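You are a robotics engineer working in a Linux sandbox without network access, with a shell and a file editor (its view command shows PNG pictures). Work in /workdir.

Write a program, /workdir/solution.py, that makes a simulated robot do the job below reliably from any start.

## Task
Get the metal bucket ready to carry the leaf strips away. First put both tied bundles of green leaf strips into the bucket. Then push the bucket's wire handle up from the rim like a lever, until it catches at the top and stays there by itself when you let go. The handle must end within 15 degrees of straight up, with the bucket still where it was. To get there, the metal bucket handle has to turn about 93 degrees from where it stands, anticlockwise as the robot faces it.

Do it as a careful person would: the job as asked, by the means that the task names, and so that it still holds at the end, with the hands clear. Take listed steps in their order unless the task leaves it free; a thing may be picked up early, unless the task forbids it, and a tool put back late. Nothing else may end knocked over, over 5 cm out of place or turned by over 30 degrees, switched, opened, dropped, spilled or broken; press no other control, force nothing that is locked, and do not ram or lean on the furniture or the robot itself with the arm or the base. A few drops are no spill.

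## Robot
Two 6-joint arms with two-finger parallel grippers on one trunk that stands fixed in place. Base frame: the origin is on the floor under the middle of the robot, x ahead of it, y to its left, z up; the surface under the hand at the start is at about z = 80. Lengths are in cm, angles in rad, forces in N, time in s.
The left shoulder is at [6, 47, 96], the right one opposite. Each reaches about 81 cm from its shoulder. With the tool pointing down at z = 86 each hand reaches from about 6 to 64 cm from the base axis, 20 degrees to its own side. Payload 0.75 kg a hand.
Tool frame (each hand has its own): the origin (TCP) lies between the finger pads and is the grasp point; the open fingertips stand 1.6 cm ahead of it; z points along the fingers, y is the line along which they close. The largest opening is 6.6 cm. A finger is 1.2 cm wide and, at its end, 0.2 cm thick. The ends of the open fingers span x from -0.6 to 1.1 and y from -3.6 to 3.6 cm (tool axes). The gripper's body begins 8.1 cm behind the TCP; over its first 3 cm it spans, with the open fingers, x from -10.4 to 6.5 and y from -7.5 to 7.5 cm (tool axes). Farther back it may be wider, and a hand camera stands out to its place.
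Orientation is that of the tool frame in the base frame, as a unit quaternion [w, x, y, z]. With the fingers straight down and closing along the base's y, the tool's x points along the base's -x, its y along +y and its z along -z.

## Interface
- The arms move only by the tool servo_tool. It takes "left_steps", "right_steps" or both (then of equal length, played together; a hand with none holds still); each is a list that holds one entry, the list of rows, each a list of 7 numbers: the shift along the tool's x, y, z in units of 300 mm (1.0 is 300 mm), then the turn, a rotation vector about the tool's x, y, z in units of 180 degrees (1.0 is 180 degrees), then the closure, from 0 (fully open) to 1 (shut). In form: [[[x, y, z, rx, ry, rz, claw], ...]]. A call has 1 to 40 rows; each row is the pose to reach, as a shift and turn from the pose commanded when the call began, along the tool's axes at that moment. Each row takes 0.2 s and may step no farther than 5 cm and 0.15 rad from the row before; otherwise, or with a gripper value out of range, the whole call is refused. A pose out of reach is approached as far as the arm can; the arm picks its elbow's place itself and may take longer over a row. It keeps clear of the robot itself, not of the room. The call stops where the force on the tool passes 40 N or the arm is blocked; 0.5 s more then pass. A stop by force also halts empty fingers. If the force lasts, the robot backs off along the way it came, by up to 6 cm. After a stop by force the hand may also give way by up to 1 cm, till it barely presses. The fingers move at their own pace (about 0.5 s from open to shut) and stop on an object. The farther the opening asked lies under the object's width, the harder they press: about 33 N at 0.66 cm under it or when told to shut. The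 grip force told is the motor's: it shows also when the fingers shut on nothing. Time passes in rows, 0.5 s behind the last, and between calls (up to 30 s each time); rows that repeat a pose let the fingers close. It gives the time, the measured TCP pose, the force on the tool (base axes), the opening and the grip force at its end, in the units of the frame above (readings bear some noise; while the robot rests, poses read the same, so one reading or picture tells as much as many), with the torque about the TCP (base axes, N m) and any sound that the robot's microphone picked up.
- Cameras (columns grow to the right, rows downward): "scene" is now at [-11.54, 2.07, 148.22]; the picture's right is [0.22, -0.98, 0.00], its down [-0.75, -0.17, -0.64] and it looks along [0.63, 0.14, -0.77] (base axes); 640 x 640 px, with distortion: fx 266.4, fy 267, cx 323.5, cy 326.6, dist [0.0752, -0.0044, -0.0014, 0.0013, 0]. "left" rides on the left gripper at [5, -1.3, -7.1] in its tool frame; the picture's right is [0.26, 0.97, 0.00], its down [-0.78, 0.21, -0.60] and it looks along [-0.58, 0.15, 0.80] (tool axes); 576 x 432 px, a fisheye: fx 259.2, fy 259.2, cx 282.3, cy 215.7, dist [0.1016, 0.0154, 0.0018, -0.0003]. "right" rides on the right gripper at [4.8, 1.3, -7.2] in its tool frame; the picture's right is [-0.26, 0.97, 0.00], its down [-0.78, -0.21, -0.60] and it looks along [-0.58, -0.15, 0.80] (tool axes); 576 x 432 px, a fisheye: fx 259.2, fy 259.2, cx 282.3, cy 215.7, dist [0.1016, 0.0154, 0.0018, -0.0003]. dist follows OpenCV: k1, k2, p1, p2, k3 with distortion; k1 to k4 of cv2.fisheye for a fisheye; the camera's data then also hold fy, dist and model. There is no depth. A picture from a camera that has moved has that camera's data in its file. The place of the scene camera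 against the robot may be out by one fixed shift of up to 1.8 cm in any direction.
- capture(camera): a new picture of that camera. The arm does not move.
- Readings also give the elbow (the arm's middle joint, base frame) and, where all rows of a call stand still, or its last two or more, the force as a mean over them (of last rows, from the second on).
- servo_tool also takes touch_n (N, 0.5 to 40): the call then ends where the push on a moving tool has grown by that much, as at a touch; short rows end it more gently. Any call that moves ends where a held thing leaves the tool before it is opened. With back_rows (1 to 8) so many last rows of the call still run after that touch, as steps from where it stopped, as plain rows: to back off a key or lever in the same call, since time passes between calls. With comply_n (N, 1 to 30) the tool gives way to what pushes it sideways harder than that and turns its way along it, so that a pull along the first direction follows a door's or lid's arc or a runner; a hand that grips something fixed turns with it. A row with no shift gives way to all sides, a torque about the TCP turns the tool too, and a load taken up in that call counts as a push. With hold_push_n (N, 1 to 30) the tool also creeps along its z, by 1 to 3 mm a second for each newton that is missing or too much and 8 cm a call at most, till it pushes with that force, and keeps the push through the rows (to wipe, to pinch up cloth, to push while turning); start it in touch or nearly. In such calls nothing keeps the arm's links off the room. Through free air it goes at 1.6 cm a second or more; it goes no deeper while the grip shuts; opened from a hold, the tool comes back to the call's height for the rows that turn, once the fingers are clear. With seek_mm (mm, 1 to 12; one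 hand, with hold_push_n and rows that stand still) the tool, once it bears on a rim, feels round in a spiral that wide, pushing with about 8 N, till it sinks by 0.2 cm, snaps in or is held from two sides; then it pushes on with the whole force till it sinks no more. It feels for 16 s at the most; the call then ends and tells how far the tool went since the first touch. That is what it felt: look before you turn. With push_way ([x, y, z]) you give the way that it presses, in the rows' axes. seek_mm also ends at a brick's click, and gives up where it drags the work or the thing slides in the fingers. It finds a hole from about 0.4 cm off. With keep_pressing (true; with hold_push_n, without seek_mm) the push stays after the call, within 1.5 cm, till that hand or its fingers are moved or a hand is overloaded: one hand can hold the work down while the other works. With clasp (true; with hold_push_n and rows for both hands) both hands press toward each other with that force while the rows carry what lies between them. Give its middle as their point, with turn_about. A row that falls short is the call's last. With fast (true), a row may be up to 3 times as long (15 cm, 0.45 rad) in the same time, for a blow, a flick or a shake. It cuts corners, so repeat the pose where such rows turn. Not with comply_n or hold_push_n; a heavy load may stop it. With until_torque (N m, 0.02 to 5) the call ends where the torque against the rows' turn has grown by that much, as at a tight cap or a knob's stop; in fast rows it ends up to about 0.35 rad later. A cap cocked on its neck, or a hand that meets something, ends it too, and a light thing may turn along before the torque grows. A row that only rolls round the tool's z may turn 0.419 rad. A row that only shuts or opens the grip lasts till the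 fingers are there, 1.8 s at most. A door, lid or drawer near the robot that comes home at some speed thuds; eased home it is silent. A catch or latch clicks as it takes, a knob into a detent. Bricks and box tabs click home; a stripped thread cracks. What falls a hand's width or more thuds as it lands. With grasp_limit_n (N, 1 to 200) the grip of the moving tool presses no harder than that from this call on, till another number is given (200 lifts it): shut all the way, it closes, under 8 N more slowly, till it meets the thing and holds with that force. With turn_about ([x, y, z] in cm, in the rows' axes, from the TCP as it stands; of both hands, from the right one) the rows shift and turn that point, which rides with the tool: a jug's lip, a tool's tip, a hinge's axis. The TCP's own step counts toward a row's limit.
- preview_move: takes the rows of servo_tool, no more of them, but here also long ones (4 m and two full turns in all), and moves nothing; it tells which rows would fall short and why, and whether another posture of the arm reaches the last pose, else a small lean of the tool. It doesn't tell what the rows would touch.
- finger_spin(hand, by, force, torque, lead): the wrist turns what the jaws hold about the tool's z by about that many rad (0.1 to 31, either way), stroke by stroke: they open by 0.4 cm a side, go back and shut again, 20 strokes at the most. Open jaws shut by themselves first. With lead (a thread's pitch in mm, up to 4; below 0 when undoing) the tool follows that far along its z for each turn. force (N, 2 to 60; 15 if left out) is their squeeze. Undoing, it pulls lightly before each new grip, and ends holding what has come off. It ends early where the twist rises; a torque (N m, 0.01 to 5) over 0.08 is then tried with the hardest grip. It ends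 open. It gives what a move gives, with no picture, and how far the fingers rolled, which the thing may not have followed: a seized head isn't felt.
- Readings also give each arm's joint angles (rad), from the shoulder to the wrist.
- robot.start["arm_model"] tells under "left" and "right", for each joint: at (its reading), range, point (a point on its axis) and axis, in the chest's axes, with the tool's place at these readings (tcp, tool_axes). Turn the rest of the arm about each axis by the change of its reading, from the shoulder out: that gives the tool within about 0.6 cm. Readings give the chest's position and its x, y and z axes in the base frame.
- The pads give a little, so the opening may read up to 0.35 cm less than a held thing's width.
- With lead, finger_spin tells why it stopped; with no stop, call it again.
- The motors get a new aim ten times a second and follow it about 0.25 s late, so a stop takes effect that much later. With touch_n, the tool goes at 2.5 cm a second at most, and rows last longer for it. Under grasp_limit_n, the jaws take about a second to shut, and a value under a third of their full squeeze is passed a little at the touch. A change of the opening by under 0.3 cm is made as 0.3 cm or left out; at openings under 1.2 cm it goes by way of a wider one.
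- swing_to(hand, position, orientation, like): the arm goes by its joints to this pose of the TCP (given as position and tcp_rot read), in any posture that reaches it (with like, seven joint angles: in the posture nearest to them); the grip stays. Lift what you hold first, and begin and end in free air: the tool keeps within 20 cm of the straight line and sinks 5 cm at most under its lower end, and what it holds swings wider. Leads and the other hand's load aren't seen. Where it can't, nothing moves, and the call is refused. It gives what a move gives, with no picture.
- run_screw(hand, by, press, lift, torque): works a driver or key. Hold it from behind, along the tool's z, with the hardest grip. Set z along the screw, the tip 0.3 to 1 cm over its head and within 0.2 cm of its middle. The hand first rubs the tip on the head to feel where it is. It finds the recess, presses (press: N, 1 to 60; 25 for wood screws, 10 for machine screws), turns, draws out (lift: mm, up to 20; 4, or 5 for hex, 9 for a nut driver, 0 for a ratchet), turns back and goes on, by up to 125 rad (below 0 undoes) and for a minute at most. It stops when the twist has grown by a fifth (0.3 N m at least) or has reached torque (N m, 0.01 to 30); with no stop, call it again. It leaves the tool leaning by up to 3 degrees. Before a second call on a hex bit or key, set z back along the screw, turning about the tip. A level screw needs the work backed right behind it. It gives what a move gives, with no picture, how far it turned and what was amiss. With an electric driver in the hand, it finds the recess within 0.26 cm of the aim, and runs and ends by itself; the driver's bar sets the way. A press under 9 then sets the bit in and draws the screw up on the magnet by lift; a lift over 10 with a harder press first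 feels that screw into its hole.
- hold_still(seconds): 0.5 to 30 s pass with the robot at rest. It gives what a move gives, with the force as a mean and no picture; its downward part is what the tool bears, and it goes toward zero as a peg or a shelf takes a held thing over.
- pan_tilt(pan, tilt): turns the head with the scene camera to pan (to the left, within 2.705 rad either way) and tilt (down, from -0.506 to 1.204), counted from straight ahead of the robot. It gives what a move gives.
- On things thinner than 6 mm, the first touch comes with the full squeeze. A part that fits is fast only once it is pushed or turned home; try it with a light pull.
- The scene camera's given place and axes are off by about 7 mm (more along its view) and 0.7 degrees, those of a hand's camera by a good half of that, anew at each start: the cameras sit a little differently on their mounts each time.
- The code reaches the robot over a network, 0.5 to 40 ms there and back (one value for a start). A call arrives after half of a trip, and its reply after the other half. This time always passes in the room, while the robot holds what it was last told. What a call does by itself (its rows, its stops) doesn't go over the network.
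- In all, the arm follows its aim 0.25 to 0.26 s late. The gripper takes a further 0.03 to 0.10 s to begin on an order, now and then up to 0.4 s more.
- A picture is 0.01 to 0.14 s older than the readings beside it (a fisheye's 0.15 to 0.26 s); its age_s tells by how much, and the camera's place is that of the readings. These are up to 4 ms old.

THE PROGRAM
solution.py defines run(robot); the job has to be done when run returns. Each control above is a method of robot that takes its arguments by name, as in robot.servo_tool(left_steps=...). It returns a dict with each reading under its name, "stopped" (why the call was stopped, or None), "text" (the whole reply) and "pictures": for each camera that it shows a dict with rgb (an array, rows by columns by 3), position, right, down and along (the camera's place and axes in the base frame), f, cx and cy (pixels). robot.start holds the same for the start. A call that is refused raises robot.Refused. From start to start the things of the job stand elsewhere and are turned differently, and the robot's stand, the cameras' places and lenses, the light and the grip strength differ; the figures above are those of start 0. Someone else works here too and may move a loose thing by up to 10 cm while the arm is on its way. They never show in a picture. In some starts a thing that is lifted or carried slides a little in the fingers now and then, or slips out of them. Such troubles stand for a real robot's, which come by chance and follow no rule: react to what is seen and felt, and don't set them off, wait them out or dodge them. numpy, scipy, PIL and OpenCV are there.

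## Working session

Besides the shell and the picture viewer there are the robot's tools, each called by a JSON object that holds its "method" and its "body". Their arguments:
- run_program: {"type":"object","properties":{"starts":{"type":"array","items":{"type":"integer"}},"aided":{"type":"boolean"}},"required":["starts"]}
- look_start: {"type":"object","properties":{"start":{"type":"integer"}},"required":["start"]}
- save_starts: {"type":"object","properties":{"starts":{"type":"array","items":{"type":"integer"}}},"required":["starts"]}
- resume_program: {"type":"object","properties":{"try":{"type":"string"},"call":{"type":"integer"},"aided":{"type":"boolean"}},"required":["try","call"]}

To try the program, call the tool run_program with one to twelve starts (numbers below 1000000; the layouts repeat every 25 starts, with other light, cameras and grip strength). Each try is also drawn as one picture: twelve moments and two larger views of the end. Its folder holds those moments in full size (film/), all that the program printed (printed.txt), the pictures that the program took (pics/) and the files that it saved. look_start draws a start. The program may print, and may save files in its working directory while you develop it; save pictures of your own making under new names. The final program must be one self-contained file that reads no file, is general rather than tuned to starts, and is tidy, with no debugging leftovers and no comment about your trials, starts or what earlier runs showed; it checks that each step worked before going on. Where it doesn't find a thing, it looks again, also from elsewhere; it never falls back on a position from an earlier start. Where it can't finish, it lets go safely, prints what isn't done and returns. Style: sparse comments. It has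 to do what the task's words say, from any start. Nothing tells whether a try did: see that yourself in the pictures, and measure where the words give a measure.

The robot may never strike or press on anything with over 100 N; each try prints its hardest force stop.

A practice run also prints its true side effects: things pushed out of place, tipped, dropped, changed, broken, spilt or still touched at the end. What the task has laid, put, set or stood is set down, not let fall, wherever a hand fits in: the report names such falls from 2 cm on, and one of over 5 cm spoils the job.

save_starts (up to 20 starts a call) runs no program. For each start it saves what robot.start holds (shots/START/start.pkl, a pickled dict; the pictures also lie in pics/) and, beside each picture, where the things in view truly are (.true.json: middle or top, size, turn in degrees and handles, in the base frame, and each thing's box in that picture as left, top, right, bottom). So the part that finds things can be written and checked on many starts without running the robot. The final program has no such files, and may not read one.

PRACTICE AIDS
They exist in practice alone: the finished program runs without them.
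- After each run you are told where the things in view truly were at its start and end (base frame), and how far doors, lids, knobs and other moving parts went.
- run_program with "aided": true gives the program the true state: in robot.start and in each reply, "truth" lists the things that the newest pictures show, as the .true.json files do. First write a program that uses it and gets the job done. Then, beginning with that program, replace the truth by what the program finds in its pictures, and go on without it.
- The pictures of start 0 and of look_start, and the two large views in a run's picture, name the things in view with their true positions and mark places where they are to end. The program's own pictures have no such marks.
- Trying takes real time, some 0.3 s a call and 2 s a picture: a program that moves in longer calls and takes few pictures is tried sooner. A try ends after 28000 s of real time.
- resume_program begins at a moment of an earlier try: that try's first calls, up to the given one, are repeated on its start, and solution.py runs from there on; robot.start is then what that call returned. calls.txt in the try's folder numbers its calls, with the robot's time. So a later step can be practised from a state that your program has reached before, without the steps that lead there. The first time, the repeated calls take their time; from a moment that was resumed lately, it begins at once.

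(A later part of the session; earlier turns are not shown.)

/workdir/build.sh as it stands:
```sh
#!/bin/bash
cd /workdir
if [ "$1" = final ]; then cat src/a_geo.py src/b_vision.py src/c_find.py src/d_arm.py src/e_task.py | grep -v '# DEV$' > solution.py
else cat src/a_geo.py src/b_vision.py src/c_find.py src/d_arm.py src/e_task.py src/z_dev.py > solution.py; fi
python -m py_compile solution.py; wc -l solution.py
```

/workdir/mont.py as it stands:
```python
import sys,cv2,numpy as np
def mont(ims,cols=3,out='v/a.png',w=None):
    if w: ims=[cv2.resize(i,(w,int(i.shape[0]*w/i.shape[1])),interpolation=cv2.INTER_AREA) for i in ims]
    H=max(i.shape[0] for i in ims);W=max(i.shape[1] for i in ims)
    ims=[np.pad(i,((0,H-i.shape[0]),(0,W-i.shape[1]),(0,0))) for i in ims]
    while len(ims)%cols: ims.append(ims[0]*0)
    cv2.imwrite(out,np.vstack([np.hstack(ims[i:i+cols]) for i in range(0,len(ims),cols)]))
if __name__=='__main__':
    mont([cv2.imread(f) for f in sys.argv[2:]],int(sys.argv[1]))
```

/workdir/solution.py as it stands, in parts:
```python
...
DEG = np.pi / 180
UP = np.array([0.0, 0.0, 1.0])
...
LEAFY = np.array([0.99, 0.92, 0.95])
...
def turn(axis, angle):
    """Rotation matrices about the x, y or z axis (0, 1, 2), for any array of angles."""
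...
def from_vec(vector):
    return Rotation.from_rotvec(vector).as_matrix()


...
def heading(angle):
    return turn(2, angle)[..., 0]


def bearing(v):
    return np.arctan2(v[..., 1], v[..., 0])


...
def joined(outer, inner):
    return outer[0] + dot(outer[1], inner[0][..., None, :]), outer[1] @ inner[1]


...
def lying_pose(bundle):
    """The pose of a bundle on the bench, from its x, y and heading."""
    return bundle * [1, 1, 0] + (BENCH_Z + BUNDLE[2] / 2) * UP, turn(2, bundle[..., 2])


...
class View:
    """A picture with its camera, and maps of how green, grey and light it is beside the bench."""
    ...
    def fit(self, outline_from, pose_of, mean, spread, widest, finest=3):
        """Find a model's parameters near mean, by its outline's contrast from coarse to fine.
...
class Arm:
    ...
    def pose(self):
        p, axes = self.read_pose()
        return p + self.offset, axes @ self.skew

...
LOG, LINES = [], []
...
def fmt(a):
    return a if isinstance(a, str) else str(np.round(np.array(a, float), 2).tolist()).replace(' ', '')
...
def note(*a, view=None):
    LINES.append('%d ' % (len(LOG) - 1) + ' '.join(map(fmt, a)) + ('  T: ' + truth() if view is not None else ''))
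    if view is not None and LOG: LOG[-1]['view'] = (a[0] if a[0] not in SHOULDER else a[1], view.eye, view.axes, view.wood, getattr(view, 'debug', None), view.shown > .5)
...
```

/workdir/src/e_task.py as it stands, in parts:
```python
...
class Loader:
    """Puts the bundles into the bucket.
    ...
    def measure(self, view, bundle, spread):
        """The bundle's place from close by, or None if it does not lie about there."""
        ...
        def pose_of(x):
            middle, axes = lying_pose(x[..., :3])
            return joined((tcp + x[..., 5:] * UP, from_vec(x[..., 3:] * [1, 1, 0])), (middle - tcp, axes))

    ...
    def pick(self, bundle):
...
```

```bash
cd /workdir && cat src/e_task.py src/z_dev.py
```

```text
# ---------------------------------------------------------------- the bundles

def load_of(hold):
    return placed(held_pose(hold), BUNDLE_SHAPE)


class Loader:
    """Puts the bundles into the bucket.

    The hand does not fit down to the bucket's floor, so it holds a bundle aslant by one end
    and sets the other end down.
    """

    def __init__(self, arm):
        self.arm, self.room = arm, arm.room
        self.laid, self.hold = 0, None
        self.sighted = self.end_holds = self.hold_costs = self.gap_needed = None

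    def outward(self):
        return bearing(self.room.centre - self.arm.offset - SHOULDER[self.arm.side])

    def hover(self, out, height, pitch, roll):
        """Go over the bucket, as near to this pose as the arm can."""
        arm, azimuth = self.arm, self.outward()
        back, rise, swing = grid(range(0, 14, 2), [-2, 0, 2, 4], np.arange(0, 35, 5) * DEG)
        p = self.room.centre + np.outer(out - back, heading(azimuth)) + np.outer(RIM_Z + height + rise, UP)
        q = arm.solve(p, tool_axes(azimuth, pitch + swing, roll))
        cost = crowding(arm.clearance(q) - 3) + 0.1 * (back + abs(rise)) + 2 * swing
        arm.travel(q[(cost + 1e3 * (joint_room(q) < 0.08)).argmin()])

    def sight_bucket(self):
        """Set the hand right against the bucket, and work out which holds fit into it."""
        for out, height in ((-7, 11), (-12, 12), (-3, 14)):
            self.hover(out, height, 20 * DEG, 0.0)
            if self.arm.align(lip_outline):
                break
        else:
            raise Trouble("the hand camera does not find the bucket's rim")
        holds = np.stack(grid(END_GRASP, GRASP_RISE, np.arange(20, 41, 5) * DEG), -1)
        holds[-1, 0] += 0.5
        _, gaps, costs = zip(*[self.way_in(hold) for hold in holds])
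        costs = costs + 0.6 * (holds[:, 0] - END_GRASP) - min(costs)
        self.end_holds, self.hold_costs = holds[costs < 0.7], costs[costs < 0.7]
        self.gap_needed = min(2.0, 0.5 * max(gaps))
        self.sighted = self.room.centre
        note("holds", gaps, costs)  # DEV

    def way_in(self, hold):
        """Postures that take the held bundle's foot down to the floor, their least gap and cost."""
        arm, azimuth, load = self.arm, self.outward(), load_of(hold)
        out, pitch = grid(np.r_[-10:-1, -1:6.1:0.5], np.r_[10:60:2.5, 60:80:5] * DEG)
        # Leaning about the gripper's body keeps it central and sets the two feet side by side.
        lean = 7 * DEG * (-1) ** self.laid
        axes = turn(2, azimuth) @ turn(0, lean) @ tool_axes(0.0, pitch)
        drop = (axes[:, 2] @ load.T).min(1)
        level = self.room.centre + np.c_[out, 9 * lean * np.cos(pitch), -drop] @ turn(2, -azimuth)
        within = norm((placed((level, axes), load) - self.room.centre)[..., :2]).max(1) < RIM_R
        changes = 0.02 * ((out[:, None] - out) ** 2 + ((pitch[:, None] - pitch) / (5 * DEG)) ** 2)
        total, layers = np.zeros(len(out)), []
        for foot in np.linspace(RIM_Z + 5, FLOOR_Z, 16):
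            q = arm.solve(level + foot * UP, axes)
            gap, usable = np.zeros(len(q)), (joint_room(q) > 0) & (within | (foot > RIM_Z + 2))
            gap[usable] = self.room.bucket_gap(arm.whole(q[usable], load, RELEASE_OPENING))
            options = total[:, None] + changes
            total = options.min(0) + crowding(gap) + 0.5 * (0.25 - joint_room(q)).clip(0)
            layers.append((q, gap, options.argmin(0)))
        total -= 0.06 * drop
        state, path, gaps = total.argmin(), [], []
        for q, gap, previous in layers[::-1]:
            path.append(q[state])
            gaps.append(gap[state])
            state = previous[state]
        self.info = (out[total.argmin()], pitch[total.argmin()] / DEG)  # DEV
        return np.array(path[::-1]), min(gaps), total.min()

    def grasp_costs(self, bundles, holds, leans):
        p, axes = grasp_pose(bundles, holds, leans)
        q = np.array([self.arm.solve(p + rise * UP, axes) for rise in (0, HOVER / 2, HOVER)])
        room = joint_room(q).min(0)
        gap, usable = np.zeros(len(p)), room > 0.02
        if usable.any():
            body = self.arm.body(q[:, usable])
            fingers = placed(self.arm.pose_at(q[:, usable]), finger_shape(FULL_OPEN))
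            gap[usable] = np.min([self.room.gap(body), self.room.gap(fingers) + 1,
                                  body[..., 2].min(-1) - BENCH_Z + 0.5], (0, 1))
        return 2 * crowding(gap) + 2 * (0.15 - room).clip(0) + 8 * np.square(leans)

    def best_grasp(self, bundle):
        """The cost, the bundle headed toward the hand, the hold and the hand's sideways lean."""
        others = np.stack(grid([0, 3, END_GRASP], GRASP_RISE, np.arange(-30, 31, 15) * DEG), -1)
        holds = np.vstack([self.end_holds, others])
        extra = np.r_[self.hold_costs, 2.5 + 0.05 * others[:, 0] + abs(others[:, 2] - 15 * DEG)]
        end, which, lean = grid([0, np.pi], range(len(holds)), np.arange(-20, 21, 5) * DEG)
        headed = bundle + np.outer(end, UP)
        cost = self.grasp_costs(headed, holds[which], lean) + extra[which]
        best = cost.argmin()
        return cost[best], headed[best], holds[which[best]], lean[best]

    def measure(self, view, bundle, spread):
        """The bundle's place from close by, or None if it does not lie about there."""
        tcp = self.arm.pose()[0]

        def pose_of(x):
            middle, axes = lying_pose(x[..., :3])
            return joined((tcp + x[..., 5:] * UP, from_vec(x[..., 3:] * [1, 1, 0])), (middle - tcp, axes))

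        x, share = view.fit(bundle_outline, pose_of, np.r_[bundle, 0, 0, 0],
                            [spread, spread, 5 * DEG, DEG, DEG, 0.3], 20)
        note("measure", x[:2], x[2:5] / DEG, x[5], share, view=view)  # DEV
        return x[:3] if share > 0.5 else None

    def pick(self, bundle):
        arm, room = self.arm, self.room
        others = [b for b in room.bundles if b is not bundle]
        for _ in range(4):
            room.bundles = others
            cost, bundle, hold, lean = self.best_grasp(bundle)
            note("grasp", cost, bundle[:2], bundle[2] / DEG, hold[0], hold[2] / DEG, lean / DEG)  # DEV
            if cost > 20:
                raise Trouble("a bundle lies where the hand cannot take it")
            room.bundles = others + [bundle]
            p, axes = grasp_pose(bundle, hold, lean)
            arm.claw = 0.0
            arm.travel(arm.solve(p + HOVER * UP, axes))
            seen = self.measure(arm.look(), bundle, 1.2)
            if seen is not None and (abs(seen - bundle) < [2, 2, 10 * DEG]).all():
                if self.close_on(seen, hold, lean):
                    room.bundles = others
                    return
            near = norm(CELLS - bundle[:2]) < 14
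            for other in others:
                near &= norm(CELLS - other[:2]) > 3.5
            found = room.bundles_in(arm.look(), near)
            if not found:
                break
            bundle = found[0]
        raise Trouble("a bundle was not where it had been")

    def close_on(self, bundle, hold, lean):
        """Go down, grip if the bundle is still between the fingers, and come up again."""
        arm = self.arm
        p, axes = grasp_pose(bundle, hold, lean)
        try:
            for rise, slack in ((3.5, 1.5), (0.0, 1.0)):
                arm.slide(p + rise * UP, axes, pace=1.5, within=0.3 + 0.1 * rise)
                seen = self.measure(arm.look(), bundle, 0.6)
                if seen is None or norm(grasp_pose(seen, hold, lean)[0] - p) > slack:
                    return False
                bundle = seen
                p, axes = grasp_pose(bundle, hold, lean)
            middle, frame = lying_pose(bundle)
            self.hold = np.r_[((arm.pose()[0] - middle) @ frame)[::2], hold[2]]
            arm.grip(1.0)
            if not arm.holds():
                arm.grip(0.0)
        finally:
            arm.slide(arm.pose()[0] * [1, 1, 0] + (p[2] + HOVER) * UP, axes, pace=1.5)
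        return arm.holds()

    def check_hold(self):
        """See how the bundle sits in the fingers now."""
        if not self.arm.holds():
            raise Trouble("a bundle slipped out of the fingers")
        view = self.arm.look()
        before = self.hold  # DEV
        self.hold = find_hold(view, self.arm.pose(), self.hold)
        note("hold", before / [1, 1, DEG], self.hold / [1, 1, DEG], self.arm.opening(), view=view)  # DEV
        LOG[-1]["hold"] = (self.arm.pose(), before)  # DEV

    def set_down(self):
        """Lay the held bundle on a free part of the bench, where it can be taken by its end."""
        arm, load = self.arm, load_of(self.hold)
        along, _, tilt = self.hold
        if tilt > np.pi / 2:
            along, tilt = -along, tilt - np.pi
        flat = np.array([along, GRASP_RISE, np.clip(tilt, -35 * DEG, 35 * DEG)])
        x, y, yaw = grid([-4, -1, 2], range(24, 57, 4), np.arange(0, 360, 20) * DEG)
        spots = self.room.centre + np.c_[x, y, yaw]
        retake = [self.grasp_costs(spots + end * UP, self.end_holds[self.hold_costs.argmin()], 0.0)
                  for end in (0, np.pi)]
        cost = (self.grasp_costs(spots, flat, 0.0) + 2 * np.min(retake, 0)
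                + crowding(self.room.gap(placed(lying_pose(spots), BUNDLE_SHAPE)) - 2)
                + 0.3 * norm(arm.solve(*grasp_pose(spots, flat)) - arm.posture()))
        p, axes = grasp_pose(spots[cost.argmin()], flat)
        note("set down", cost.min(), spots[cost.argmin()] / [1, 1, DEG])  # DEV
        touch = p + (BENCH_Z - placed((p, axes), load)[:, 2].min()) * UP
        arm.travel(arm.solve(touch + HOVER * UP, axes), load)
        try:
            arm.slide(touch + UP, axes, pace=1.5)
            self.touch_down(p, axes)
            arm.grip(0.0)
        finally:
            arm.slide(touch + HOVER * UP, axes)

    def touch_down(self, lowest, axes):
        """Sink in small steps till the bundle bears the hand up, or the hand is at its lowest."""
        arm = self.arm
        z = arm.pose()[0][2]
        while arm.pose()[0][2] > lowest[2] + 0.3 and arm.pose()[0][2] - z < 1.3:
            z -= 0.7
            arm.follow(arm.solve(np.r_[lowest[:2], z], axes), learn=False)

    def carry(self, path, legs, pace):
        """Follow a path, watching that the bundle as it is held still clears the bucket."""
        for leg in np.array_split(np.arange(len(path)), legs):
            ahead = placed(self.arm.pose_at(path[leg[0]:]), load_of(self.hold))
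            if self.room.bucket_gap(ahead).min() < 0.5:
                raise Trouble("a bundle shifted in the fingers")
            self.arm.follow(path[leg], pace)
            self.check_hold()

    def deliver(self):
        arm = self.arm
        self.check_hold()
        path, gap, _ = self.way_in(self.hold)
        note("way in", gap, self.info)  # DEV
        if gap < self.gap_needed:
            self.set_down()
            return
        planned = load_of(self.hold)
        self.carry(arm.route(path[0], planned), 3, 2.4)
        if norm(load_of(self.hold) - planned).max() > 3:
            return
        p, axes = arm.pose_at(path[-1])
        try:
            self.carry(path[1:-2], 4, 1.6)
            drop = placed((p, axes), load_of(self.hold))[:, 2].min() - FLOOR_Z
            if drop > 2.5:
                raise Trouble("a bundle shifted in the fingers")
            self.touch_down(p - (drop + 1.2) * UP, axes)
            note("touch", arm.pose()[0] - p + drop * UP, view=arm.look())  # DEV
            arm.grip(1 - RELEASE_OPENING / FULL_OPEN)
            note("released", view=arm.look())  # DEV
            self.laid += 1
        finally:
            above = np.flatnonzero(arm.pose_at(path)[0][:, 2] > arm.pose()[0][2])
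            arm.follow(path[max(above, default=0)::-1], pace=2.0)

    def count_inside(self):
        """Look down into the bucket. Bundles laid one on the other show as one."""
        self.arm.claw = 0.0
        self.hover(0, 8, 35 * DEG, 160 * DEG)
        view = self.arm.look()
        green, _, _, shown = from_above(view, FLOOR_Z + BUNDLE[2])
        inside = norm(CELLS - self.room.centre[:2]) < FOOT_R + 2
        share = (green * shown > 0.4)[inside].sum() * CELL ** 2 / BUNDLE[:2].prod()
        note("inside", share, shown[inside].mean(), view=view)  # DEV
        return max(self.laid, 1 + (share > 1.45)) if share > 0.4 else 0

    def search(self):
        """Look over the bench with the hand's camera."""
        arm, room = self.arm, self.room
        for x, y in ((-10, 45), (-8, 26), (8, 24)):
            p = room.centre + [x, y, RIM_Z + 6]
            arm.travel(arm.solve(p, tool_axes(0.0, 10 * DEG)))
            room.bundles = room.bundles_in(arm.look())
            if room.bundles:
                return
        raise Trouble("a bundle cannot be found")

    def step(self):
        """Take the job one bundle further; tell whether both are in the bucket."""
        arm, room = self.arm, self.room
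        if not arm.holds():
            if self.sighted is not None:
                arm.claw = 0.0
                arm.travel(arm.home)
            room.survey()
            note("bundles", *[b / [1, 1, DEG] for b in room.bundles])  # DEV
            if self.sighted is None or norm(room.centre - self.sighted) > 1:
                self.sight_bucket()
            if self.laid >= 2 or not room.bundles:
                self.laid = self.count_inside()
                if self.laid >= 2:
                    return True
            if not room.bundles:
                self.search()
            self.pick(max(room.bundles, key=lambda b: norm(b[:2] - room.centre[:2])))
        self.deliver()
        return False


# ---------------------------------------------------------------- the handle

def push_handle(arm, bite, goal):
    """Bring the shut fingertips under the handle's crown and push it round to the goal angle."""
    room, start, side = arm.room, abs(arm.room.handle), np.sign(arm.room.handle)
    short_of_crown = 10 * DEG
    out = heading(-side * (np.pi / 2 + short_of_crown))

    def tip_at(r, z):
        axes = tool_axes(bearing(-out), 68 * DEG, np.pi)
        return room.centre + r * out + z * UP - axes @ [FINGER_TOP, 0, TIP], axes

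    def under(angle, depth):
        axes = tool_axes(bearing(-out), np.interp(angle / DEG, [0, 70], [55, 68]) * DEG, np.pi)
        wire = room.centre + HINGE_Z * UP + turn(0, side * angle) @ handle_arc(-short_of_crown)
        return wire - axes @ [FINGER_TOP + WIRE + FINGER_SLOPE * depth, 0, TIP - depth], axes

    def outline(eye):
        return np.vstack([lip_outline(eye), wire_outline(eye, room.handle)])

    arm.claw = 1.0
    for r, z in ((RIM_R + 6, RIM_Z + 4), (RIM_R + 8, RIM_Z + 8)):
        arm.travel(arm.solve(*tip_at(r, z)))
        if arm.align(outline):
            break
    else:
        raise Trouble("the hand camera does not find the bucket's rim")
    try:
        if start > 80 * DEG:
            # The wire stands out from the rim by less than a centimetre.
            r, low = RIM_R - bite, HINGE_Z - 3.5
            arm.slide(*tip_at(HANDLE_R + 2.5, low))
            for z in (low, HINGE_Z - 1.5, RIM_Z - 1.8, RIM_Z + 0.5):
                arm.slide(*tip_at(r, z), pace=0.8, within=[1.0, 0.12, 0.4])
                note("tip", z, view=arm.look())  # DEV
            arm.slide(*tip_at(r - 0.5, RIM_Z + 1.6), pace=0.6, within=[1.0, 0.3, 0.3])
            note("tip", view=arm.look())  # DEV
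            start = 62 * DEG
        else:
            start += 10 * DEG
            p, axes = under(start, 2.0)
            arm.travel(arm.solve(p - 5 * axes[:, 2], axes))
            arm.slide(p, axes, pace=1.0)
        angles = np.linspace(start, goal + 8 * DEG, 8)
        arm.follow([arm.solve(*under(a, 2.0)) for a in angles], pace=0.8)
        note("arc", view=arm.look())  # DEV
        arm.slide(*under(goal, 2.0), pace=0.4, within=[1.0, 0.3, 0.3])
        note("top", view=arm.look())  # DEV
    finally:
        p, axes = arm.pose()
        arm.slide(p + 2 * out - 2 * axes[:, 2], axes, pace=1.0)
        arm.slide(p + 4 * out - 8 * axes[:, 2], axes)
    room.handle = 0.0


def raise_handle(room, arms):
    for attempt in range(6):
        for arm in arms.values():
            if norm(arm.posture() - arm.home) > 0.2:
                arm.travel(arm.home)
        view = room.look()
        angle = find_handle(view, room.centre)
        note("handle", view.info)  # DEV
        if angle is None:
            room.robot.pan_tilt(pan=0.2 * (-1) ** attempt, tilt=0.7)
        elif abs(angle) < 8 * DEG:
            return True
        elif attempt < 5:
            room.handle = angle
            try:
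                push_handle(arms["right" if angle > 0 else "left"], min(0.25 * attempt, 0.6), 0.0)
            except Trouble as trouble:
                print("Trying again:", trouble)
    return angle is not None and abs(angle) < 15 * DEG


def run(robot):
    room = Room(robot)
    arms = {side: Arm(robot, room, side) for side in SHOULDER}
    loader = Loader(arms["left"])
    for _ in range(10):
        try:
            if loader.step():
                break
        except Trouble as trouble:
            print("Trying again:", trouble)
    else:
        print("Not done")
        return
    print(raise_handle(room, arms))


import pickle
LOG, LINES = [], []
np.set_printoptions(precision=2, suppress=True, linewidth=200)
def fmt(a):
    return a if isinstance(a, str) else str(np.round(np.array(a, float), 2).tolist()).replace(' ', '')
def truth():
    T = next((o['truth'] for o in LOG[::-1] if 'truth' in o), [])
    return ' '.join('%s%s' % ({'bundle': 'b', 'bucket': 'K', 'handle': 'H'}[t['name'][-6:]], fmt(t['now'] if 'now' in t else t['centre'] + [t['yaw'], t['tilt'], t['foot_top_z'][0]])) for t in T if t['name'][-6:] in ('bundle', 'bucket', 'handle'))
def note(*a, view=None):
    LINES.append('%d ' % (len(LOG) - 1) + ' '.join(map(fmt, a)) + ('  T: ' + truth() if view is not None else ''))
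    if view is not None and LOG: LOG[-1]['view'] = (a[0] if a[0] not in SHOULDER else a[1], view.eye, view.axes, view.wood, getattr(view, 'debug', None), view.shown > .5)
def trace(arm, q):
    LINES.append('  . %d t%s %s goal %s err %s q %s lead %s F %s' % (len(LOG) - 1, arm.reading.get('time'), arm.side[0], fmt(arm.pose_at(q)[0].round(1)), fmt(arm.pose()[0] - arm.pose_at(q)[0]), fmt(((arm.posture() - q) / DEG).round(1)), fmt((arm.lead[:, 1] / DEG).round(1)), fmt(arm.reading[arm.side + '_force'])))
class Spy:
    def __init__(s, r): s.r = r; s.start = r.start; s.Refused = r.Refused; LOG.append(dict(r.start))
    def __getattr__(s, n):
        def f(**k):
            o = getattr(s.r, n)(**k); LOG.append(dict(o))
            if n == 'servo_tool':
                extra = [l for l in o['text'].split('\n') if l and not l.startswith(('left_', 'right_', 'chest', 'head', 'time')) and 'allow' not in l]
                if extra: note('!!', *extra)
            return o
        return f
_run = run
def run(robot):
    global print
    import builtins
    print = lambda *a: (builtins.print(*a), note('PRINT', *map(str, a)))
    try: _run(Spy(robot))
    finally:
        open('trace.txt', 'w').write('\n'.join(LINES) + '\n'); pickle.dump(LOG, open('log.pkl', 'wb'))
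```

```bash
cd /workdir && ls runs; cat tr.py show.py dev.py t5.py; python tr.py 008_start14 '^[0-9]' | head -30
```

```text
003_start0
004_start0
004_start16
005_start0
005_start16
006_start14
006_start16
007_start0
008_start0
008_start1
008_start14
import sys,re,glob
for d in sorted(glob.glob('runs/'+sys.argv[1]+'*'),key=lambda s:int(s.split('start')[1])):
    print('==',d);seen=set()
    for l in open(d+'/trace.txt'):
        l=l.rstrip()
        if '  T: ' in l:
            a,b=l.split('  T: ');new=[t for t in b.split() if t not in seen];keep=re.search(sys.argv[2],a) if len(sys.argv)>2 else True
            if keep: seen|=set(new)
            l=a+' | '+' '.join(new).replace('.0,',',')
        else: keep=re.search(sys.argv[2],l) if len(sys.argv)>2 else not l.startswith('  .') and ' travel' not in l
        if keep: print(l[:210])
exec(open('solution.py').read()+open('dev.py').read())
L=pickle.load(open(glob.glob('runs/'+sys.argv[1]+'*')[0]+'/log.pkl','rb'));ims=[]
for i in map(int,sys.argv[2:]):
    o=L[i];pic=list(o['pictures'].values())[0];v=View(pic,(0,0));tag=''
    if 'view' in o:
        tag,v.eye,v.axes,w,dbg,sh=o['view']
        if dbg: v.debug=dbg
    im=draw(v,1);cv2.putText(im,f'{i} {tag}',(5,20),0,.7,(0,255,255),2);ims.append(im)
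mont(ims,3 if len(ims)>4 else 2)
import pickle,json,sys,glob,time
from mont import mont
import numpy as np
np.set_printoptions(precision=2,suppress=True,linewidth=220,sign=' ',floatmode='fixed')
def quat_R(q): return Rotation.from_quat([q[1],q[2],q[3],q[0]]).as_matrix()
def shot(n):
    d=pickle.load(open(f'shots/{n}/start.pkl','rb'));T={}
    for c in ('scene','left','right'):
        for t in json.load(open(f'shots/{n}/pics/000_{c}.true.json'))['things']: T[t['name'],tuple(t.get('centre',()))]=t
    d['truth']=list(T.values());return d
def named(o,n): return [t for t in o['truth'] if t['name'].endswith(n)]
def draw(v,k=2,pts=(),im=None):
    if im is None: im=cv2.resize(v.lens['rgb'][...,::-1],None,fx=k,fy=k,interpolation=cv2.INTER_CUBIC)
    if hasattr(v,'debug'):
        p,n,e,pose=v.debug
        for u in e: cv2.circle(im,tuple(((u+.5)*k).astype(int)),1,(0,255,0),-1)
        for u in v.project(placed(pose,p)): cv2.circle(im,tuple(((u+.5)*k).astype(int)),1,(0,0,255),-1)
    if len(pts):
        for u in v.project(np.array(pts)): cv2.circle(im,tuple(((u+.5)*k).astype(int)),1,(255,255,0),-1)
    return im
exec(open('solution.py').read()+open('dev.py').read())
class Fake:
    def __init__(s,n): s.start=shot(n)
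    def capture(s,camera): return s.start
for n in map(int,sys.argv[1:]) if len(sys.argv)>1 else range(25):
    r=Fake(n);room=Room(r);room.survey();arm=Arm(r,room,'left');arm.offset=room.centre-np.r_[named(r.start,'bucket')[0]['centre'][:2],0]
    L=Loader(arm);L.hover=lambda *a:0;arm.align=lambda o:True;t=time.time();L.sight_bucket();t1=time.time()-t
    s=f'{n:2d} D{norm(room.centre-arm.offset-[6,47,0]):.0f} {LINES[-1][9:]}'
    B=sorted(room.bundles,key=lambda b:-norm(b[:2]-room.centre[:2]))
    for i,b in enumerate(B):
        room.bundles=B[i+1:];t=time.time();c,b,h,l=L.best_grasp(b);s+=f' | {c:.1f} a{h[0]} t{h[2]/DEG:.0f} l{l/DEG:.0f}'
        if i==0: _,g,_=L.way_in(h);s+=f' g{g:.1f} {fmt(L.info)}'
    print(s,f'{t1:.1f} {time.time()-t:.1f}')
== runs/008_start14
0 left mount [-0.19,-0.3,0.02] 0.97
0 right mount [0.28,-0.08,0.32] 0.92
1 scene [41.78,-12.76,0.46] [0.81,0.9]
1 bundles [39.0,30.0,0.0] [43.0,11.5,7.5]
1 left travel 1.0 lack 0.0 gap 9.35
3 left align [0.94,-0.38,-0.79] [3.65,-1.17,0.28] 0.8 | b[38.8,31.1,81.3,174,0,80.0] K[41,-12,93,0,0,80.0] b[42.9,12.6,81.3,-174,0,80.0] H93.0
3 holds [0.72,0.87,1.05,1.16,1.45] [2.8,1.85,1.28,0.83,0.3]
3 grasp 2.5 [39.0,30.0] 180.0 0.0 15.0 0.0
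3 left travel 120.0 lack 0.0 gap 5.11
5 measure [39.4,29.8] [174.49,-0.09,0.02] -0.05 0.49 | 
6 grasp 2.5 [41.0,29.5] 172.5 0.0 15.0 0.0
6 left travel 1.0 lack 0.0 gap 5.03
8 measure [39.85,29.81] [173.86,0.06,0.11] -0.2 0.19 | 
9 grasp 2.5 [40.5,29.5] 172.5 0.0 15.0 0.0
9 left travel 1.0 lack 0.0 gap 5.11
11 measure [39.69,29.78] [174.48,0.06,0.08] -0.19 0.45 | 
12 grasp 2.5 [40.0,30.0] 172.5 0.0 15.0 0.0
12 left travel 1.0 lack 0.0 gap 5.07
14 measure [39.63,29.77] [174.44,0.04,0.07] -0.16 0.48 | 
15 PRINT Trying again: a bundle was not where it had been
15 left travel 1.0 lack 0.0 gap 4.92
17 scene [41.8,-12.77,0.44] [0.81,0.9]
17 bundles [39.0,30.0,0.0] [43.0,11.5,7.5]
17 grasp 2.5 [39.0,30.0] 180.0 0.0 15.0 0.0
17 left travel 1.0 lack 0.0 gap 5.11
19 measure [39.42,29.61] [174.41,-0.07,-0.04] -0.0 0.47 | 
20 grasp 2.5 [40.0,30.0] 172.5 0.0 15.0 0.0
20 left travel 1.0 lack 0.0 gap 5.1
22 measure [39.65,29.75] [174.19,0.03,0.06] -0.17 0.48 | 
```

View /workdir/start0/pics/000_scene.png

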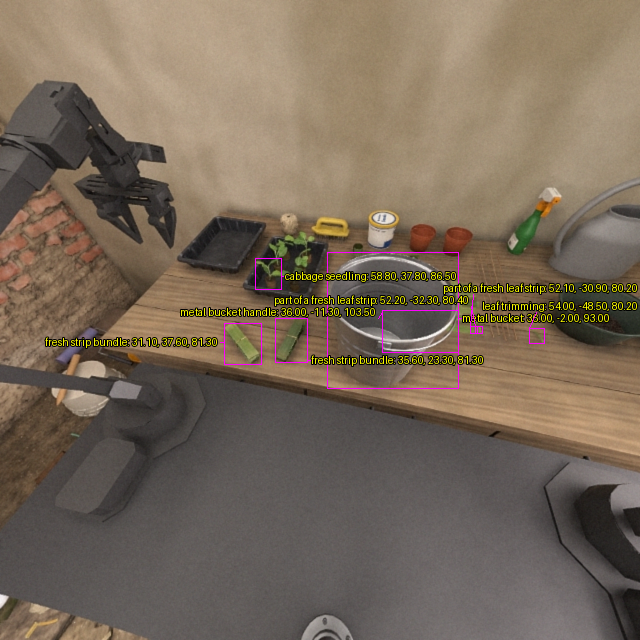

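```bash
cd /workdir && python show.py 008_start14 5 8 11 19 && python t5.py
```

```text
 0 D57 [2.83,3.2,3.64,3.96,4.15] [0.43,0.22,0.07,0.01,0.3] | 0.1 a6.0 t30 l0 g3.6 [4.0,27.5] | 0.9 a6.0 t20 l0 1.2 0.1
 1 D57 [2.83,3.2,3.64,3.96,4.15] [0.43,0.22,0.07,0.01,0.3] | 1.3 a6.0 t20 l10 g2.8 [4.5,27.5] | 3.4 a3.0 t15 l0 1.1 0.1
 2 D57 [2.83,3.2,3.64,3.96,4.15] [0.43,0.22,0.07,0.01,0.3] | 0.9 a6.0 t20 l0 g2.8 [4.5,27.5] | 1.7 a6.0 t20 l10 1.1 0.1
 3 D57 [2.83,3.2,3.64,3.96,4.15] [0.43,0.22,0.07,0.01,0.3] | 0.1 a6.0 t30 l0 g3.6 [4.0,27.5] | 4.0 a6.0 t30 l-20 1.2 0.1
 4 D64 [1.8,2.19,2.58,2.96,3.29] [0.98,0.47,0.2,0.09,0.3] | 0.4 a6.0 t30 l5 g2.6 [2.0,30.0] | 0.3 a6.0 t30 l0 0.9 0.1
 5 D59 [2.43,2.93,3.41,3.73,4.15] [0.64,0.31,0.11,0.04,0.3] | 0.5 a6.0 t30 l5 g3.4 [3.5,25.0] | 0.4 a6.0 t35 l5 1.0 0.1
 6 D60 [2.31,2.79,3.2,3.72,4.15] [0.72,0.36,0.16,0.05,0.3] | 1.1 a6.0 t25 l-5 g2.8 [4.0,27.5] | 0.2 a6.0 t30 l0 1.0 0.1
 7 D53 [3.1,3.52,3.89,4.05,4.15] [0.32,0.14,0.04,0.0,0.3] | 0.1 a6.0 t30 l0 g3.9 [4.0,30.0] | 0.3 a6.0 t30 l5 1.4 0.1
 8 D60 [2.31,2.79,3.2,3.72,4.15] [0.72,0.36,0.16,0.05,0.3] | 0.2 a6.0 t30 l0 g3.2 [4.0,27.5] | 0.4 a6.0 t35 l5 0.9 0.1
 9 D60 [2.31,2.79,3.2,3.72,4.15] [0.72,0.36,0.16,0.05,0.3] | 0.3 a6.0 t30 l0 g3.2 [4.0,27.5] | 1.2 a6.0 t25 l15 1.0 0.1
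10 D60 [2.31,2.79,3.2,3.72,4.15] [0.72,0.36,0.16,0.05,0.3] | 0.2 a6.0 t30 l0 g3.2 [4.0,27.5] | 0.8 a6.0 t30 l5 1.1 0.1
11 D59 [2.43,2.93,3.41,3.73,4.15] [0.64,0.31,0.11,0.04,0.3] | 0.2 a6.0 t30 l0 g3.4 [3.5,25.0] | 0.3 a6.0 t30 l0 1.1 0.1
12 D63 [2.04,2.27,2.63,3.08,3.64] [0.82,0.53,0.27,0.13,0.3] | 1.1 a6.0 t30 l-15 g2.6 [2.5,30.0] | 0.5 a6.0 t30 l0 0.9 0.1
13 D60 [2.31,2.79,3.2,3.72,4.15] [0.72,0.36,0.16,0.05,0.3] | 0.2 a6.0 t30 l0 g3.2 [4.0,27.5] | 1.9 a6.0 t25 l0 1.0 0.1
14 D69 [0.72,0.71,0.92,0.94,1.42] [2.69,2.37,1.45,1.36,0.3] | 2.5 a0.0 t15 l0 g0.1 [0.0,27.5] | 1.4 a6.5 t40 l-5 0.7 0.1
15 D60 [2.31,2.79,3.2,3.72,4.15] [0.72,0.36,0.16,0.05,0.3] | 1.2 a6.0 t25 l-5 g2.8 [4.0,27.5] | 2.2 a6.0 t30 l20 1.1 0.1
16 D53 [3.1,3.52,3.89,4.05,4.15] [0.32,0.14,0.04,0.0,0.3] | 0.6 a6.0 t20 l-5 g3.1 [4.5,27.5] | 2.1 a6.0 t20 l15 1.4 0.1
17 D53 [3.1,3.52,3.89,4.05,4.15] [0.32,0.14,0.04,0.0,0.3] | 0.1 a6.0 t30 l0 g3.9 [4.0,30.0] | 3.0 a0.0 t15 l-10 1.2 0.1
18 D60 [2.31,2.79,3.2,3.72,4.15] [0.72,0.36,0.16,0.05,0.3] | 0.2 a6.0 t30 l0 g3.2 [4.0,27.5] | 0.5 a6.0 t35 l-5 1.2 0.1
19 D53 [3.1,3.52,3.89,4.05,4.15] [0.32,0.14,0.04,0.0,0.3] | 0.1 a6.0 t30 l0 g3.9 [4.0,30.0] | 0.2 a6.0 t30 l5 1.3 0.1
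20 D60 [2.31,2.79,3.2,3.72,4.15] [0.72,0.36,0.16,0.05,0.3] | 0.4 a6.0 t30 l5 g3.2 [4.0,27.5] | 1.9 a6.0 t25 l0 1.1 0.1
21 D60 [2.31,2.79,3.2,3.72,4.15] [0.72,0.36,0.16,0.05,0.3] | 0.3 a6.0 t35 l0 g3.7 [3.0,25.0] | 1.1 a6.0 t30 l10 0.9 0.1
22 D57 [2.83,3.2,3.64,3.96,4.15] [0.43,0.22,0.07,0.01,0.3] | 0.1 a6.0 t30 l0 g3.6 [4.0,27.5] | 2.9 a6.0 t30 l-15 1.0 0.1
23 D57 [2.83,3.2,3.64,3.96,4.15] [0.43,0.22,0.07,0.01,0.3] | 0.1 a6.0 t30 l0 g3.6 [4.0,27.5] | 1.1 a6.0 t20 l5 1.0 0.1
24 D59 [2.43,2.93,3.41,3.73,4.15] [0.64,0.31,0.11,0.04,0.3] | 0.2 a6.0 t30 l0 g3.4 [3.5,25.0] | 0.6 a6.0 t25 l-5 1.0 0.1
```

View /workdir/v/a.png

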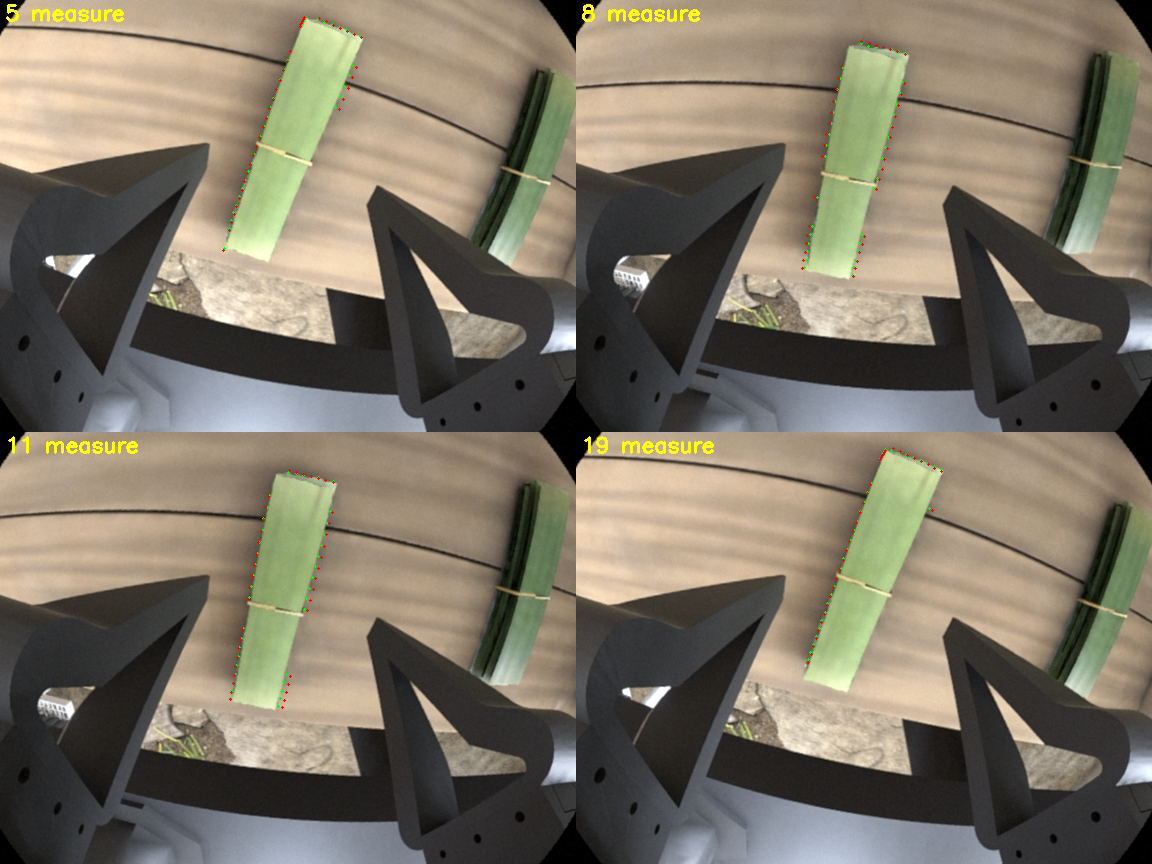

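```bash
cd /workdir && python - <<'E'
import re
s=open('src/e_task.py').read()
old=s[s.index("        def pose_of(x):\n            middle, axes = lying_pose(x[..., :3])"):s.index("    def pick(self")]
new='''        def pose_of(x):
            middle, axes = lying_pose(x[..., :3])
            hand_error = tcp + x[..., 5:6] * UP, from_vec(x[..., 3:6] * [1, 1, 0])
            return joined(hand_error, (middle - tcp, axes * (LEAFY + x[..., None, 6:] * [0, 1, 0])))

        x, share = view.fit(bundle_outline, pose_of, np.r_[bundle, 0, 0, 0, 0],
                            [spread, spread, 5 * DEG, DEG, DEG, 0.3, 0.06], 20, 5)
        note("measure", x[:2], x[2:5] / DEG, x[5:], share, view=view)  # DEV
        return x[:3] if share > 0.5 else None

'''
s=s.replace(old,new);open('src/e_task.py','w').write(s)
E
./build.sh
cat > t8.py <<'E'
exec(open('solution.py').read()+open('dev.py').read())
import types
rng=np.random.default_rng(1)
def view_of(o):
    tag,eye,axes,w,dbg,sh=o['view'];v=View(list(o['pictures'].values())[0],w);v.eye,v.axes,v.shown=eye,axes,sh.astype(np.float32);return v
for d in sys.argv[1:]:
    L=pickle.load(open(f'runs/{d}/log.pkl','rb'));n=0
    for i,o in enumerate(L):
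        if 'view' in o and o['view'][0]=='measure' and o['view'][4]:
            n+=1
            if n>12: break
            v=view_of(o);pose=o['view'][4][3];b=np.r_[pose[0][:2],bearing(pose[1][:,0])]
            me=types.SimpleNamespace(arm=types.SimpleNamespace(pose=lambda:(np.array(o['left_position']),0)))
            out=[]
            for dv in (np.zeros(3),rng.normal(size=3)*[1,1,.08],np.r_[5*heading(b[2])[:2],0],np.r_[-5*heading(b[2])[:2],0],np.r_[7*heading(b[2]+1.57)[:2],0]):
                r=Loader.measure(me,v,b+dv,1.2);sh=LINES[-1].split('  T:')[0].split()[-1]
                out.append(sh+(' '+fmt(((r-b)@turn(2,b[2])/[1,1,DEG]).round(1)) if r is not None else ' -'))
                if not dv.any(): w=LINES[-1].split('  T:')[0].split()[-2]
            print(d,i,'z%.0f'%o['left_position'][2],w,' | '.join(out))
E
python t8.py 008_start0 008_start1 008_start14
```

```text
1093 solution.pyTraceback (most recent call last):
  File "/workdir/t8.py", line 16, in <module>
    r=Loader.measure(me,v,b+dv,1.2);sh=LINES[-1].split('  T:')[0].split()[-1]
  File "<string>", line 788, in measure
  File "/workdir/t8.py", line 13, in <lambda>
    me=types.SimpleNamespace(arm=types.SimpleNamespace(pose=lambda:(np.array(o['left_position']),0)))
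                                                                             ~^^^^^^^^^^^^^^^^^
KeyError: 'left_position'
```

```bash
cd /workdir && sed -i "s/np.array(o\['left_position'\])/np.array(next(k for k in L[i::-1] if 'left_position' in k)['left_position'])/; s/'z%.0f'%o\['left_position'\]\[2\]/'z%.0f'%me.arm.pose()[0][2]/" t8.py && python t8.py 008_start0 008_start1 008_start14
```

```text
008_start0 5 z89 [0.02,0.02] 1.0 [0.0,-0.0,0.1] | 1.0 [0.1,0.0,0.1] | 1.0 [0.2,-0.0,0.1] | 1.0 [-0.1,-0.0,0.0] | 1.0 [0.0,0.1,-0.3]
008_start0 11 z88 [-0.08,0.02] 1.0 [0.5,-0.0,0.3] | 1.0 [0.5,0.0,0.3] | 0.98 [0.7,-0.0,0.3] | 0.98 [0.4,-0.0,0.2] | 0.0 -
008_start0 14 z89 [0.07,0.04] 1.0 [0.1,0.0,-0.1] | 1.0 [0.0,-0.0,-0.1] | 1.0 [0.2,0.0,-0.0] | 0.98 [-0.1,0.0,-0.2] | 0.0 -
008_start0 16 z85 [0.07,0.04] 1.0 [0.0,-0.0,-0.2] | 1.0 [0.0,-0.0,-0.2] | 0.49 - | 0.9 [-0.1,-0.0,-0.2] | 1.0 [0.0,0.0,-0.3]
008_start0 18 z82 [0.1,0.04] 0.91 [-0.0,-0.0,-0.2] | 0.94 [0.0,-0.0,-0.3] | 0.55 [5.0,-0.0,-0.1] | 0.85 [-0.1,-0.0,-0.2] | 0.91 [0.0,0.0,-0.4]
008_start0 51 z89 [0.03,0.02] 1.0 [0.1,0.0,-0.1] | 1.0 [0.0,0.0,-0.1] | 1.0 [0.2,0.0,-0.1] | 1.0 [-0.0,0.0,-0.0] | 0.0 -
008_start0 53 z85 [0.03,0.02] 0.97 [0.1,0.1,-0.6] | 0.97 [0.1,0.1,-0.6] | 0.58 [5.0,0.0,-1.0] | 0.97 [-0.0,0.1,-0.6] | 0.95 [0.1,0.1,-0.8]
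008_start0 55 z82 [0.04,0.01] 0.84 [0.1,0.1,-0.4] | 0.81 [0.1,0.1,0.1] | 0.44 - | 0.94 [0.0,0.1,-1.0] | 0.88 [0.1,0.1,-1.3]
008_start1 6 z90 [0.01,0.01] 1.0 [0.1,0.1,0.6] | 1.0 [0.1,0.1,0.4] | 0.57 [5.0,0.1,1.0] | 0.79 [-4.7,0.0,0.6] | 1.0 [0.1,0.2,0.3]
008_start1 12 z89 [0.0,0.0] 0.98 [0.1,-0.1,-0.2] | 0.98 [0.1,-0.1,-0.2] | 0.94 [0.3,-0.1,-0.1] | 0.96 [-0.1,-0.1,-0.2] | 1.0 [0.1,0.1,-0.5]
008_start1 14 z86 [0.02,0.01] 0.98 [0.1,-0.0,-0.5] | 0.96 [-0.0,-0.0,-0.7] | 0.93 [0.2,-0.0,-0.4] | 0.96 [-0.0,-0.1,-0.7] | 0.0 -
008_start1 16 z82 [-0.01,-0.0] 0.95 [0.0,-0.0,-1.3] | 0.95 [0.0,-0.1,-1.1] | 0.54 [5.0,-0.1,-1.2] | 0.98 [-0.0,-0.1,-1.3] | 0.78 [-1.2,0.1,-1.8]
008_start1 52 z90 [-0.02,-0.02] 1.0 [0.1,0.0,1.9] | 1.0 [0.0,-0.0,1.9] | 1.0 [0.3,0.0,1.9] | 0.96 [-0.1,0.0,1.7] | 0.0 -
008_start1 55 z89 [-0.04,-0.02] 1.0 [0.1,0.1,-1.7] | 1.0 [0.0,0.1,-1.8] | 1.0 [0.3,0.2,-1.7] | 1.0 [-0.1,0.1,-1.8] | 1.0 [0.1,0.3,-1.8]
008_start1 57 z86 [-0.11,-0.05] 0.9 [0.1,-0.3,0.7] | 0.88 [0.1,-0.3,0.7] | 0.9 [0.3,-0.2,0.8] | 0.88 [-0.1,-0.3,0.5] | 0.0 -
008_start1 59 z82 [-0.16,-0.05] 0.83 [0.2,-0.3,0.4] | 0.83 [0.2,-0.2,0.3] | 0.48 - | 0.82 [-0.1,-0.3,0.4] | 0.0 -
008_start1 67 z90 [0.03,0.02] 0.86 [0.1,0.0,-0.1] | 0.86 [0.1,0.0,-0.1] | 0.9 [0.2,0.0,-0.0] | 0.88 [-0.0,0.0,-0.2] | 0.84 [0.1,0.2,-0.3]
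008_start1 69 z86 [-0.01,-0.0] 0.89 [0.1,0.1,-0.3] | 0.86 [0.1,0.1,-0.3] | 0.86 [0.2,0.1,-0.3] | 0.89 [0.0,0.1,-0.2] | 0.86 [0.1,0.1,-0.4]
008_start1 71 z82 [0.01,0.01] 0.91 [0.0,-0.0,-0.8] | 0.91 [0.0,-0.0,-0.7] | 0.55 [5.0,-0.1,-0.9] | 0.91 [-0.0,-0.0,-0.9] | 0.94 [0.0,0.0,-1.0]
008_start14 5 z90 [-0.04,-0.02] 0.86 [-0.1,-0.2,-0.6] | 0.84 [-0.1,-0.2,-0.7] | 0.84 [0.2,-0.2,-0.6] | 0.93 [-1.5,-0.2,-0.8] | 0.0 -
008_start14 8 z90 [-0.04,-0.03] 0.86 [0.0,-0.0,0.3] | 0.86 [0.0,-0.0,0.2] | 0.86 [0.2,-0.0,0.3] | 0.86 [-1.5,-0.0,0.0] | 0.0 -
008_start14 11 z90 [-0.04,-0.03] 0.84 [0.0,-0.1,-0.3] | 0.86 [0.1,-0.1,-0.4] | 0.86 [0.2,-0.1,-0.3] | 0.84 [-1.6,-0.1,-0.6] | 0.0 -
008_start14 14 z90 [-0.03,-0.02] 0.86 [-0.0,-0.1,-0.4] | 0.86 [-0.0,-0.1,-0.6] | 0.86 [0.2,-0.1,-0.2] | 0.86 [-1.5,-0.1,-0.6] | 0.0 -
008_start14 19 z90 [-0.04,-0.02] 0.86 [-0.1,-0.3,-0.8] | 0.86 [-0.1,-0.3,-0.8] | 0.84 [0.1,-0.3,-0.7] | 0.85 [-1.6,-0.2,-1.0] | 0.0 -
008_start14 22 z90 [-0.04,-0.02] 0.86 [-0.0,-0.1,-0.3] | 0.86 [0.0,-0.1,-0.3] | 0.84 [0.2,-0.1,-0.3] | 0.91 [-1.5,-0.1,-0.7] | 0.0 -
008_start14 25 z90 [-0.04,-0.03] 0.86 [0.0,-0.1,-0.2] | 0.86 [-0.0,-0.1,-0.4] | 0.86 [0.2,-0.1,-0.2] | 0.84 [-1.6,-0.1,-0.6] | 0.0 -
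008_start14 28 z90 [-0.04,-0.03] 0.86 [-0.0,-0.2,-0.3] | 0.86 [-0.0,-0.1,-0.2] | 0.86 [0.2,-0.2,-0.3] | 0.84 [-1.6,-0.1,-0.7] | 0.0 -
008_start14 33 z90 [-0.03,-0.02] 0.86 [-0.1,-0.2,-0.7] | 0.79 [-0.1,-0.2,-0.6] | 0.86 [0.2,-0.3,-0.7] | 0.79 [-1.6,-0.2,-1.0] | 0.0 -
008_start14 36 z90 [-0.04,-0.03] 0.86 [0.0,-0.1,-0.3] | 0.86 [-0.0,-0.2,-0.4] | 0.86 [0.2,-0.1,-0.3] | 0.84 [-1.6,-0.1,-0.6] | 0.0 -
008_start14 39 z89 [-0.04,-0.02] 0.84 [0.0,-0.0,0.2] | 0.86 [0.0,-0.0,0.3] | 0.86 [0.2,-0.0,0.2] | 0.94 [-1.5,-0.0,-0.1] | 0.0 -
008_start14 42 z90 [-0.05,-0.03] 0.86 [-0.0,-0.1,-0.3] | 0.86 [-0.0,-0.1,-0.3] | 0.86 [0.2,-0.2,-0.2] | 0.84 [-1.6,-0.1,-0.7] | 0.0 -
```

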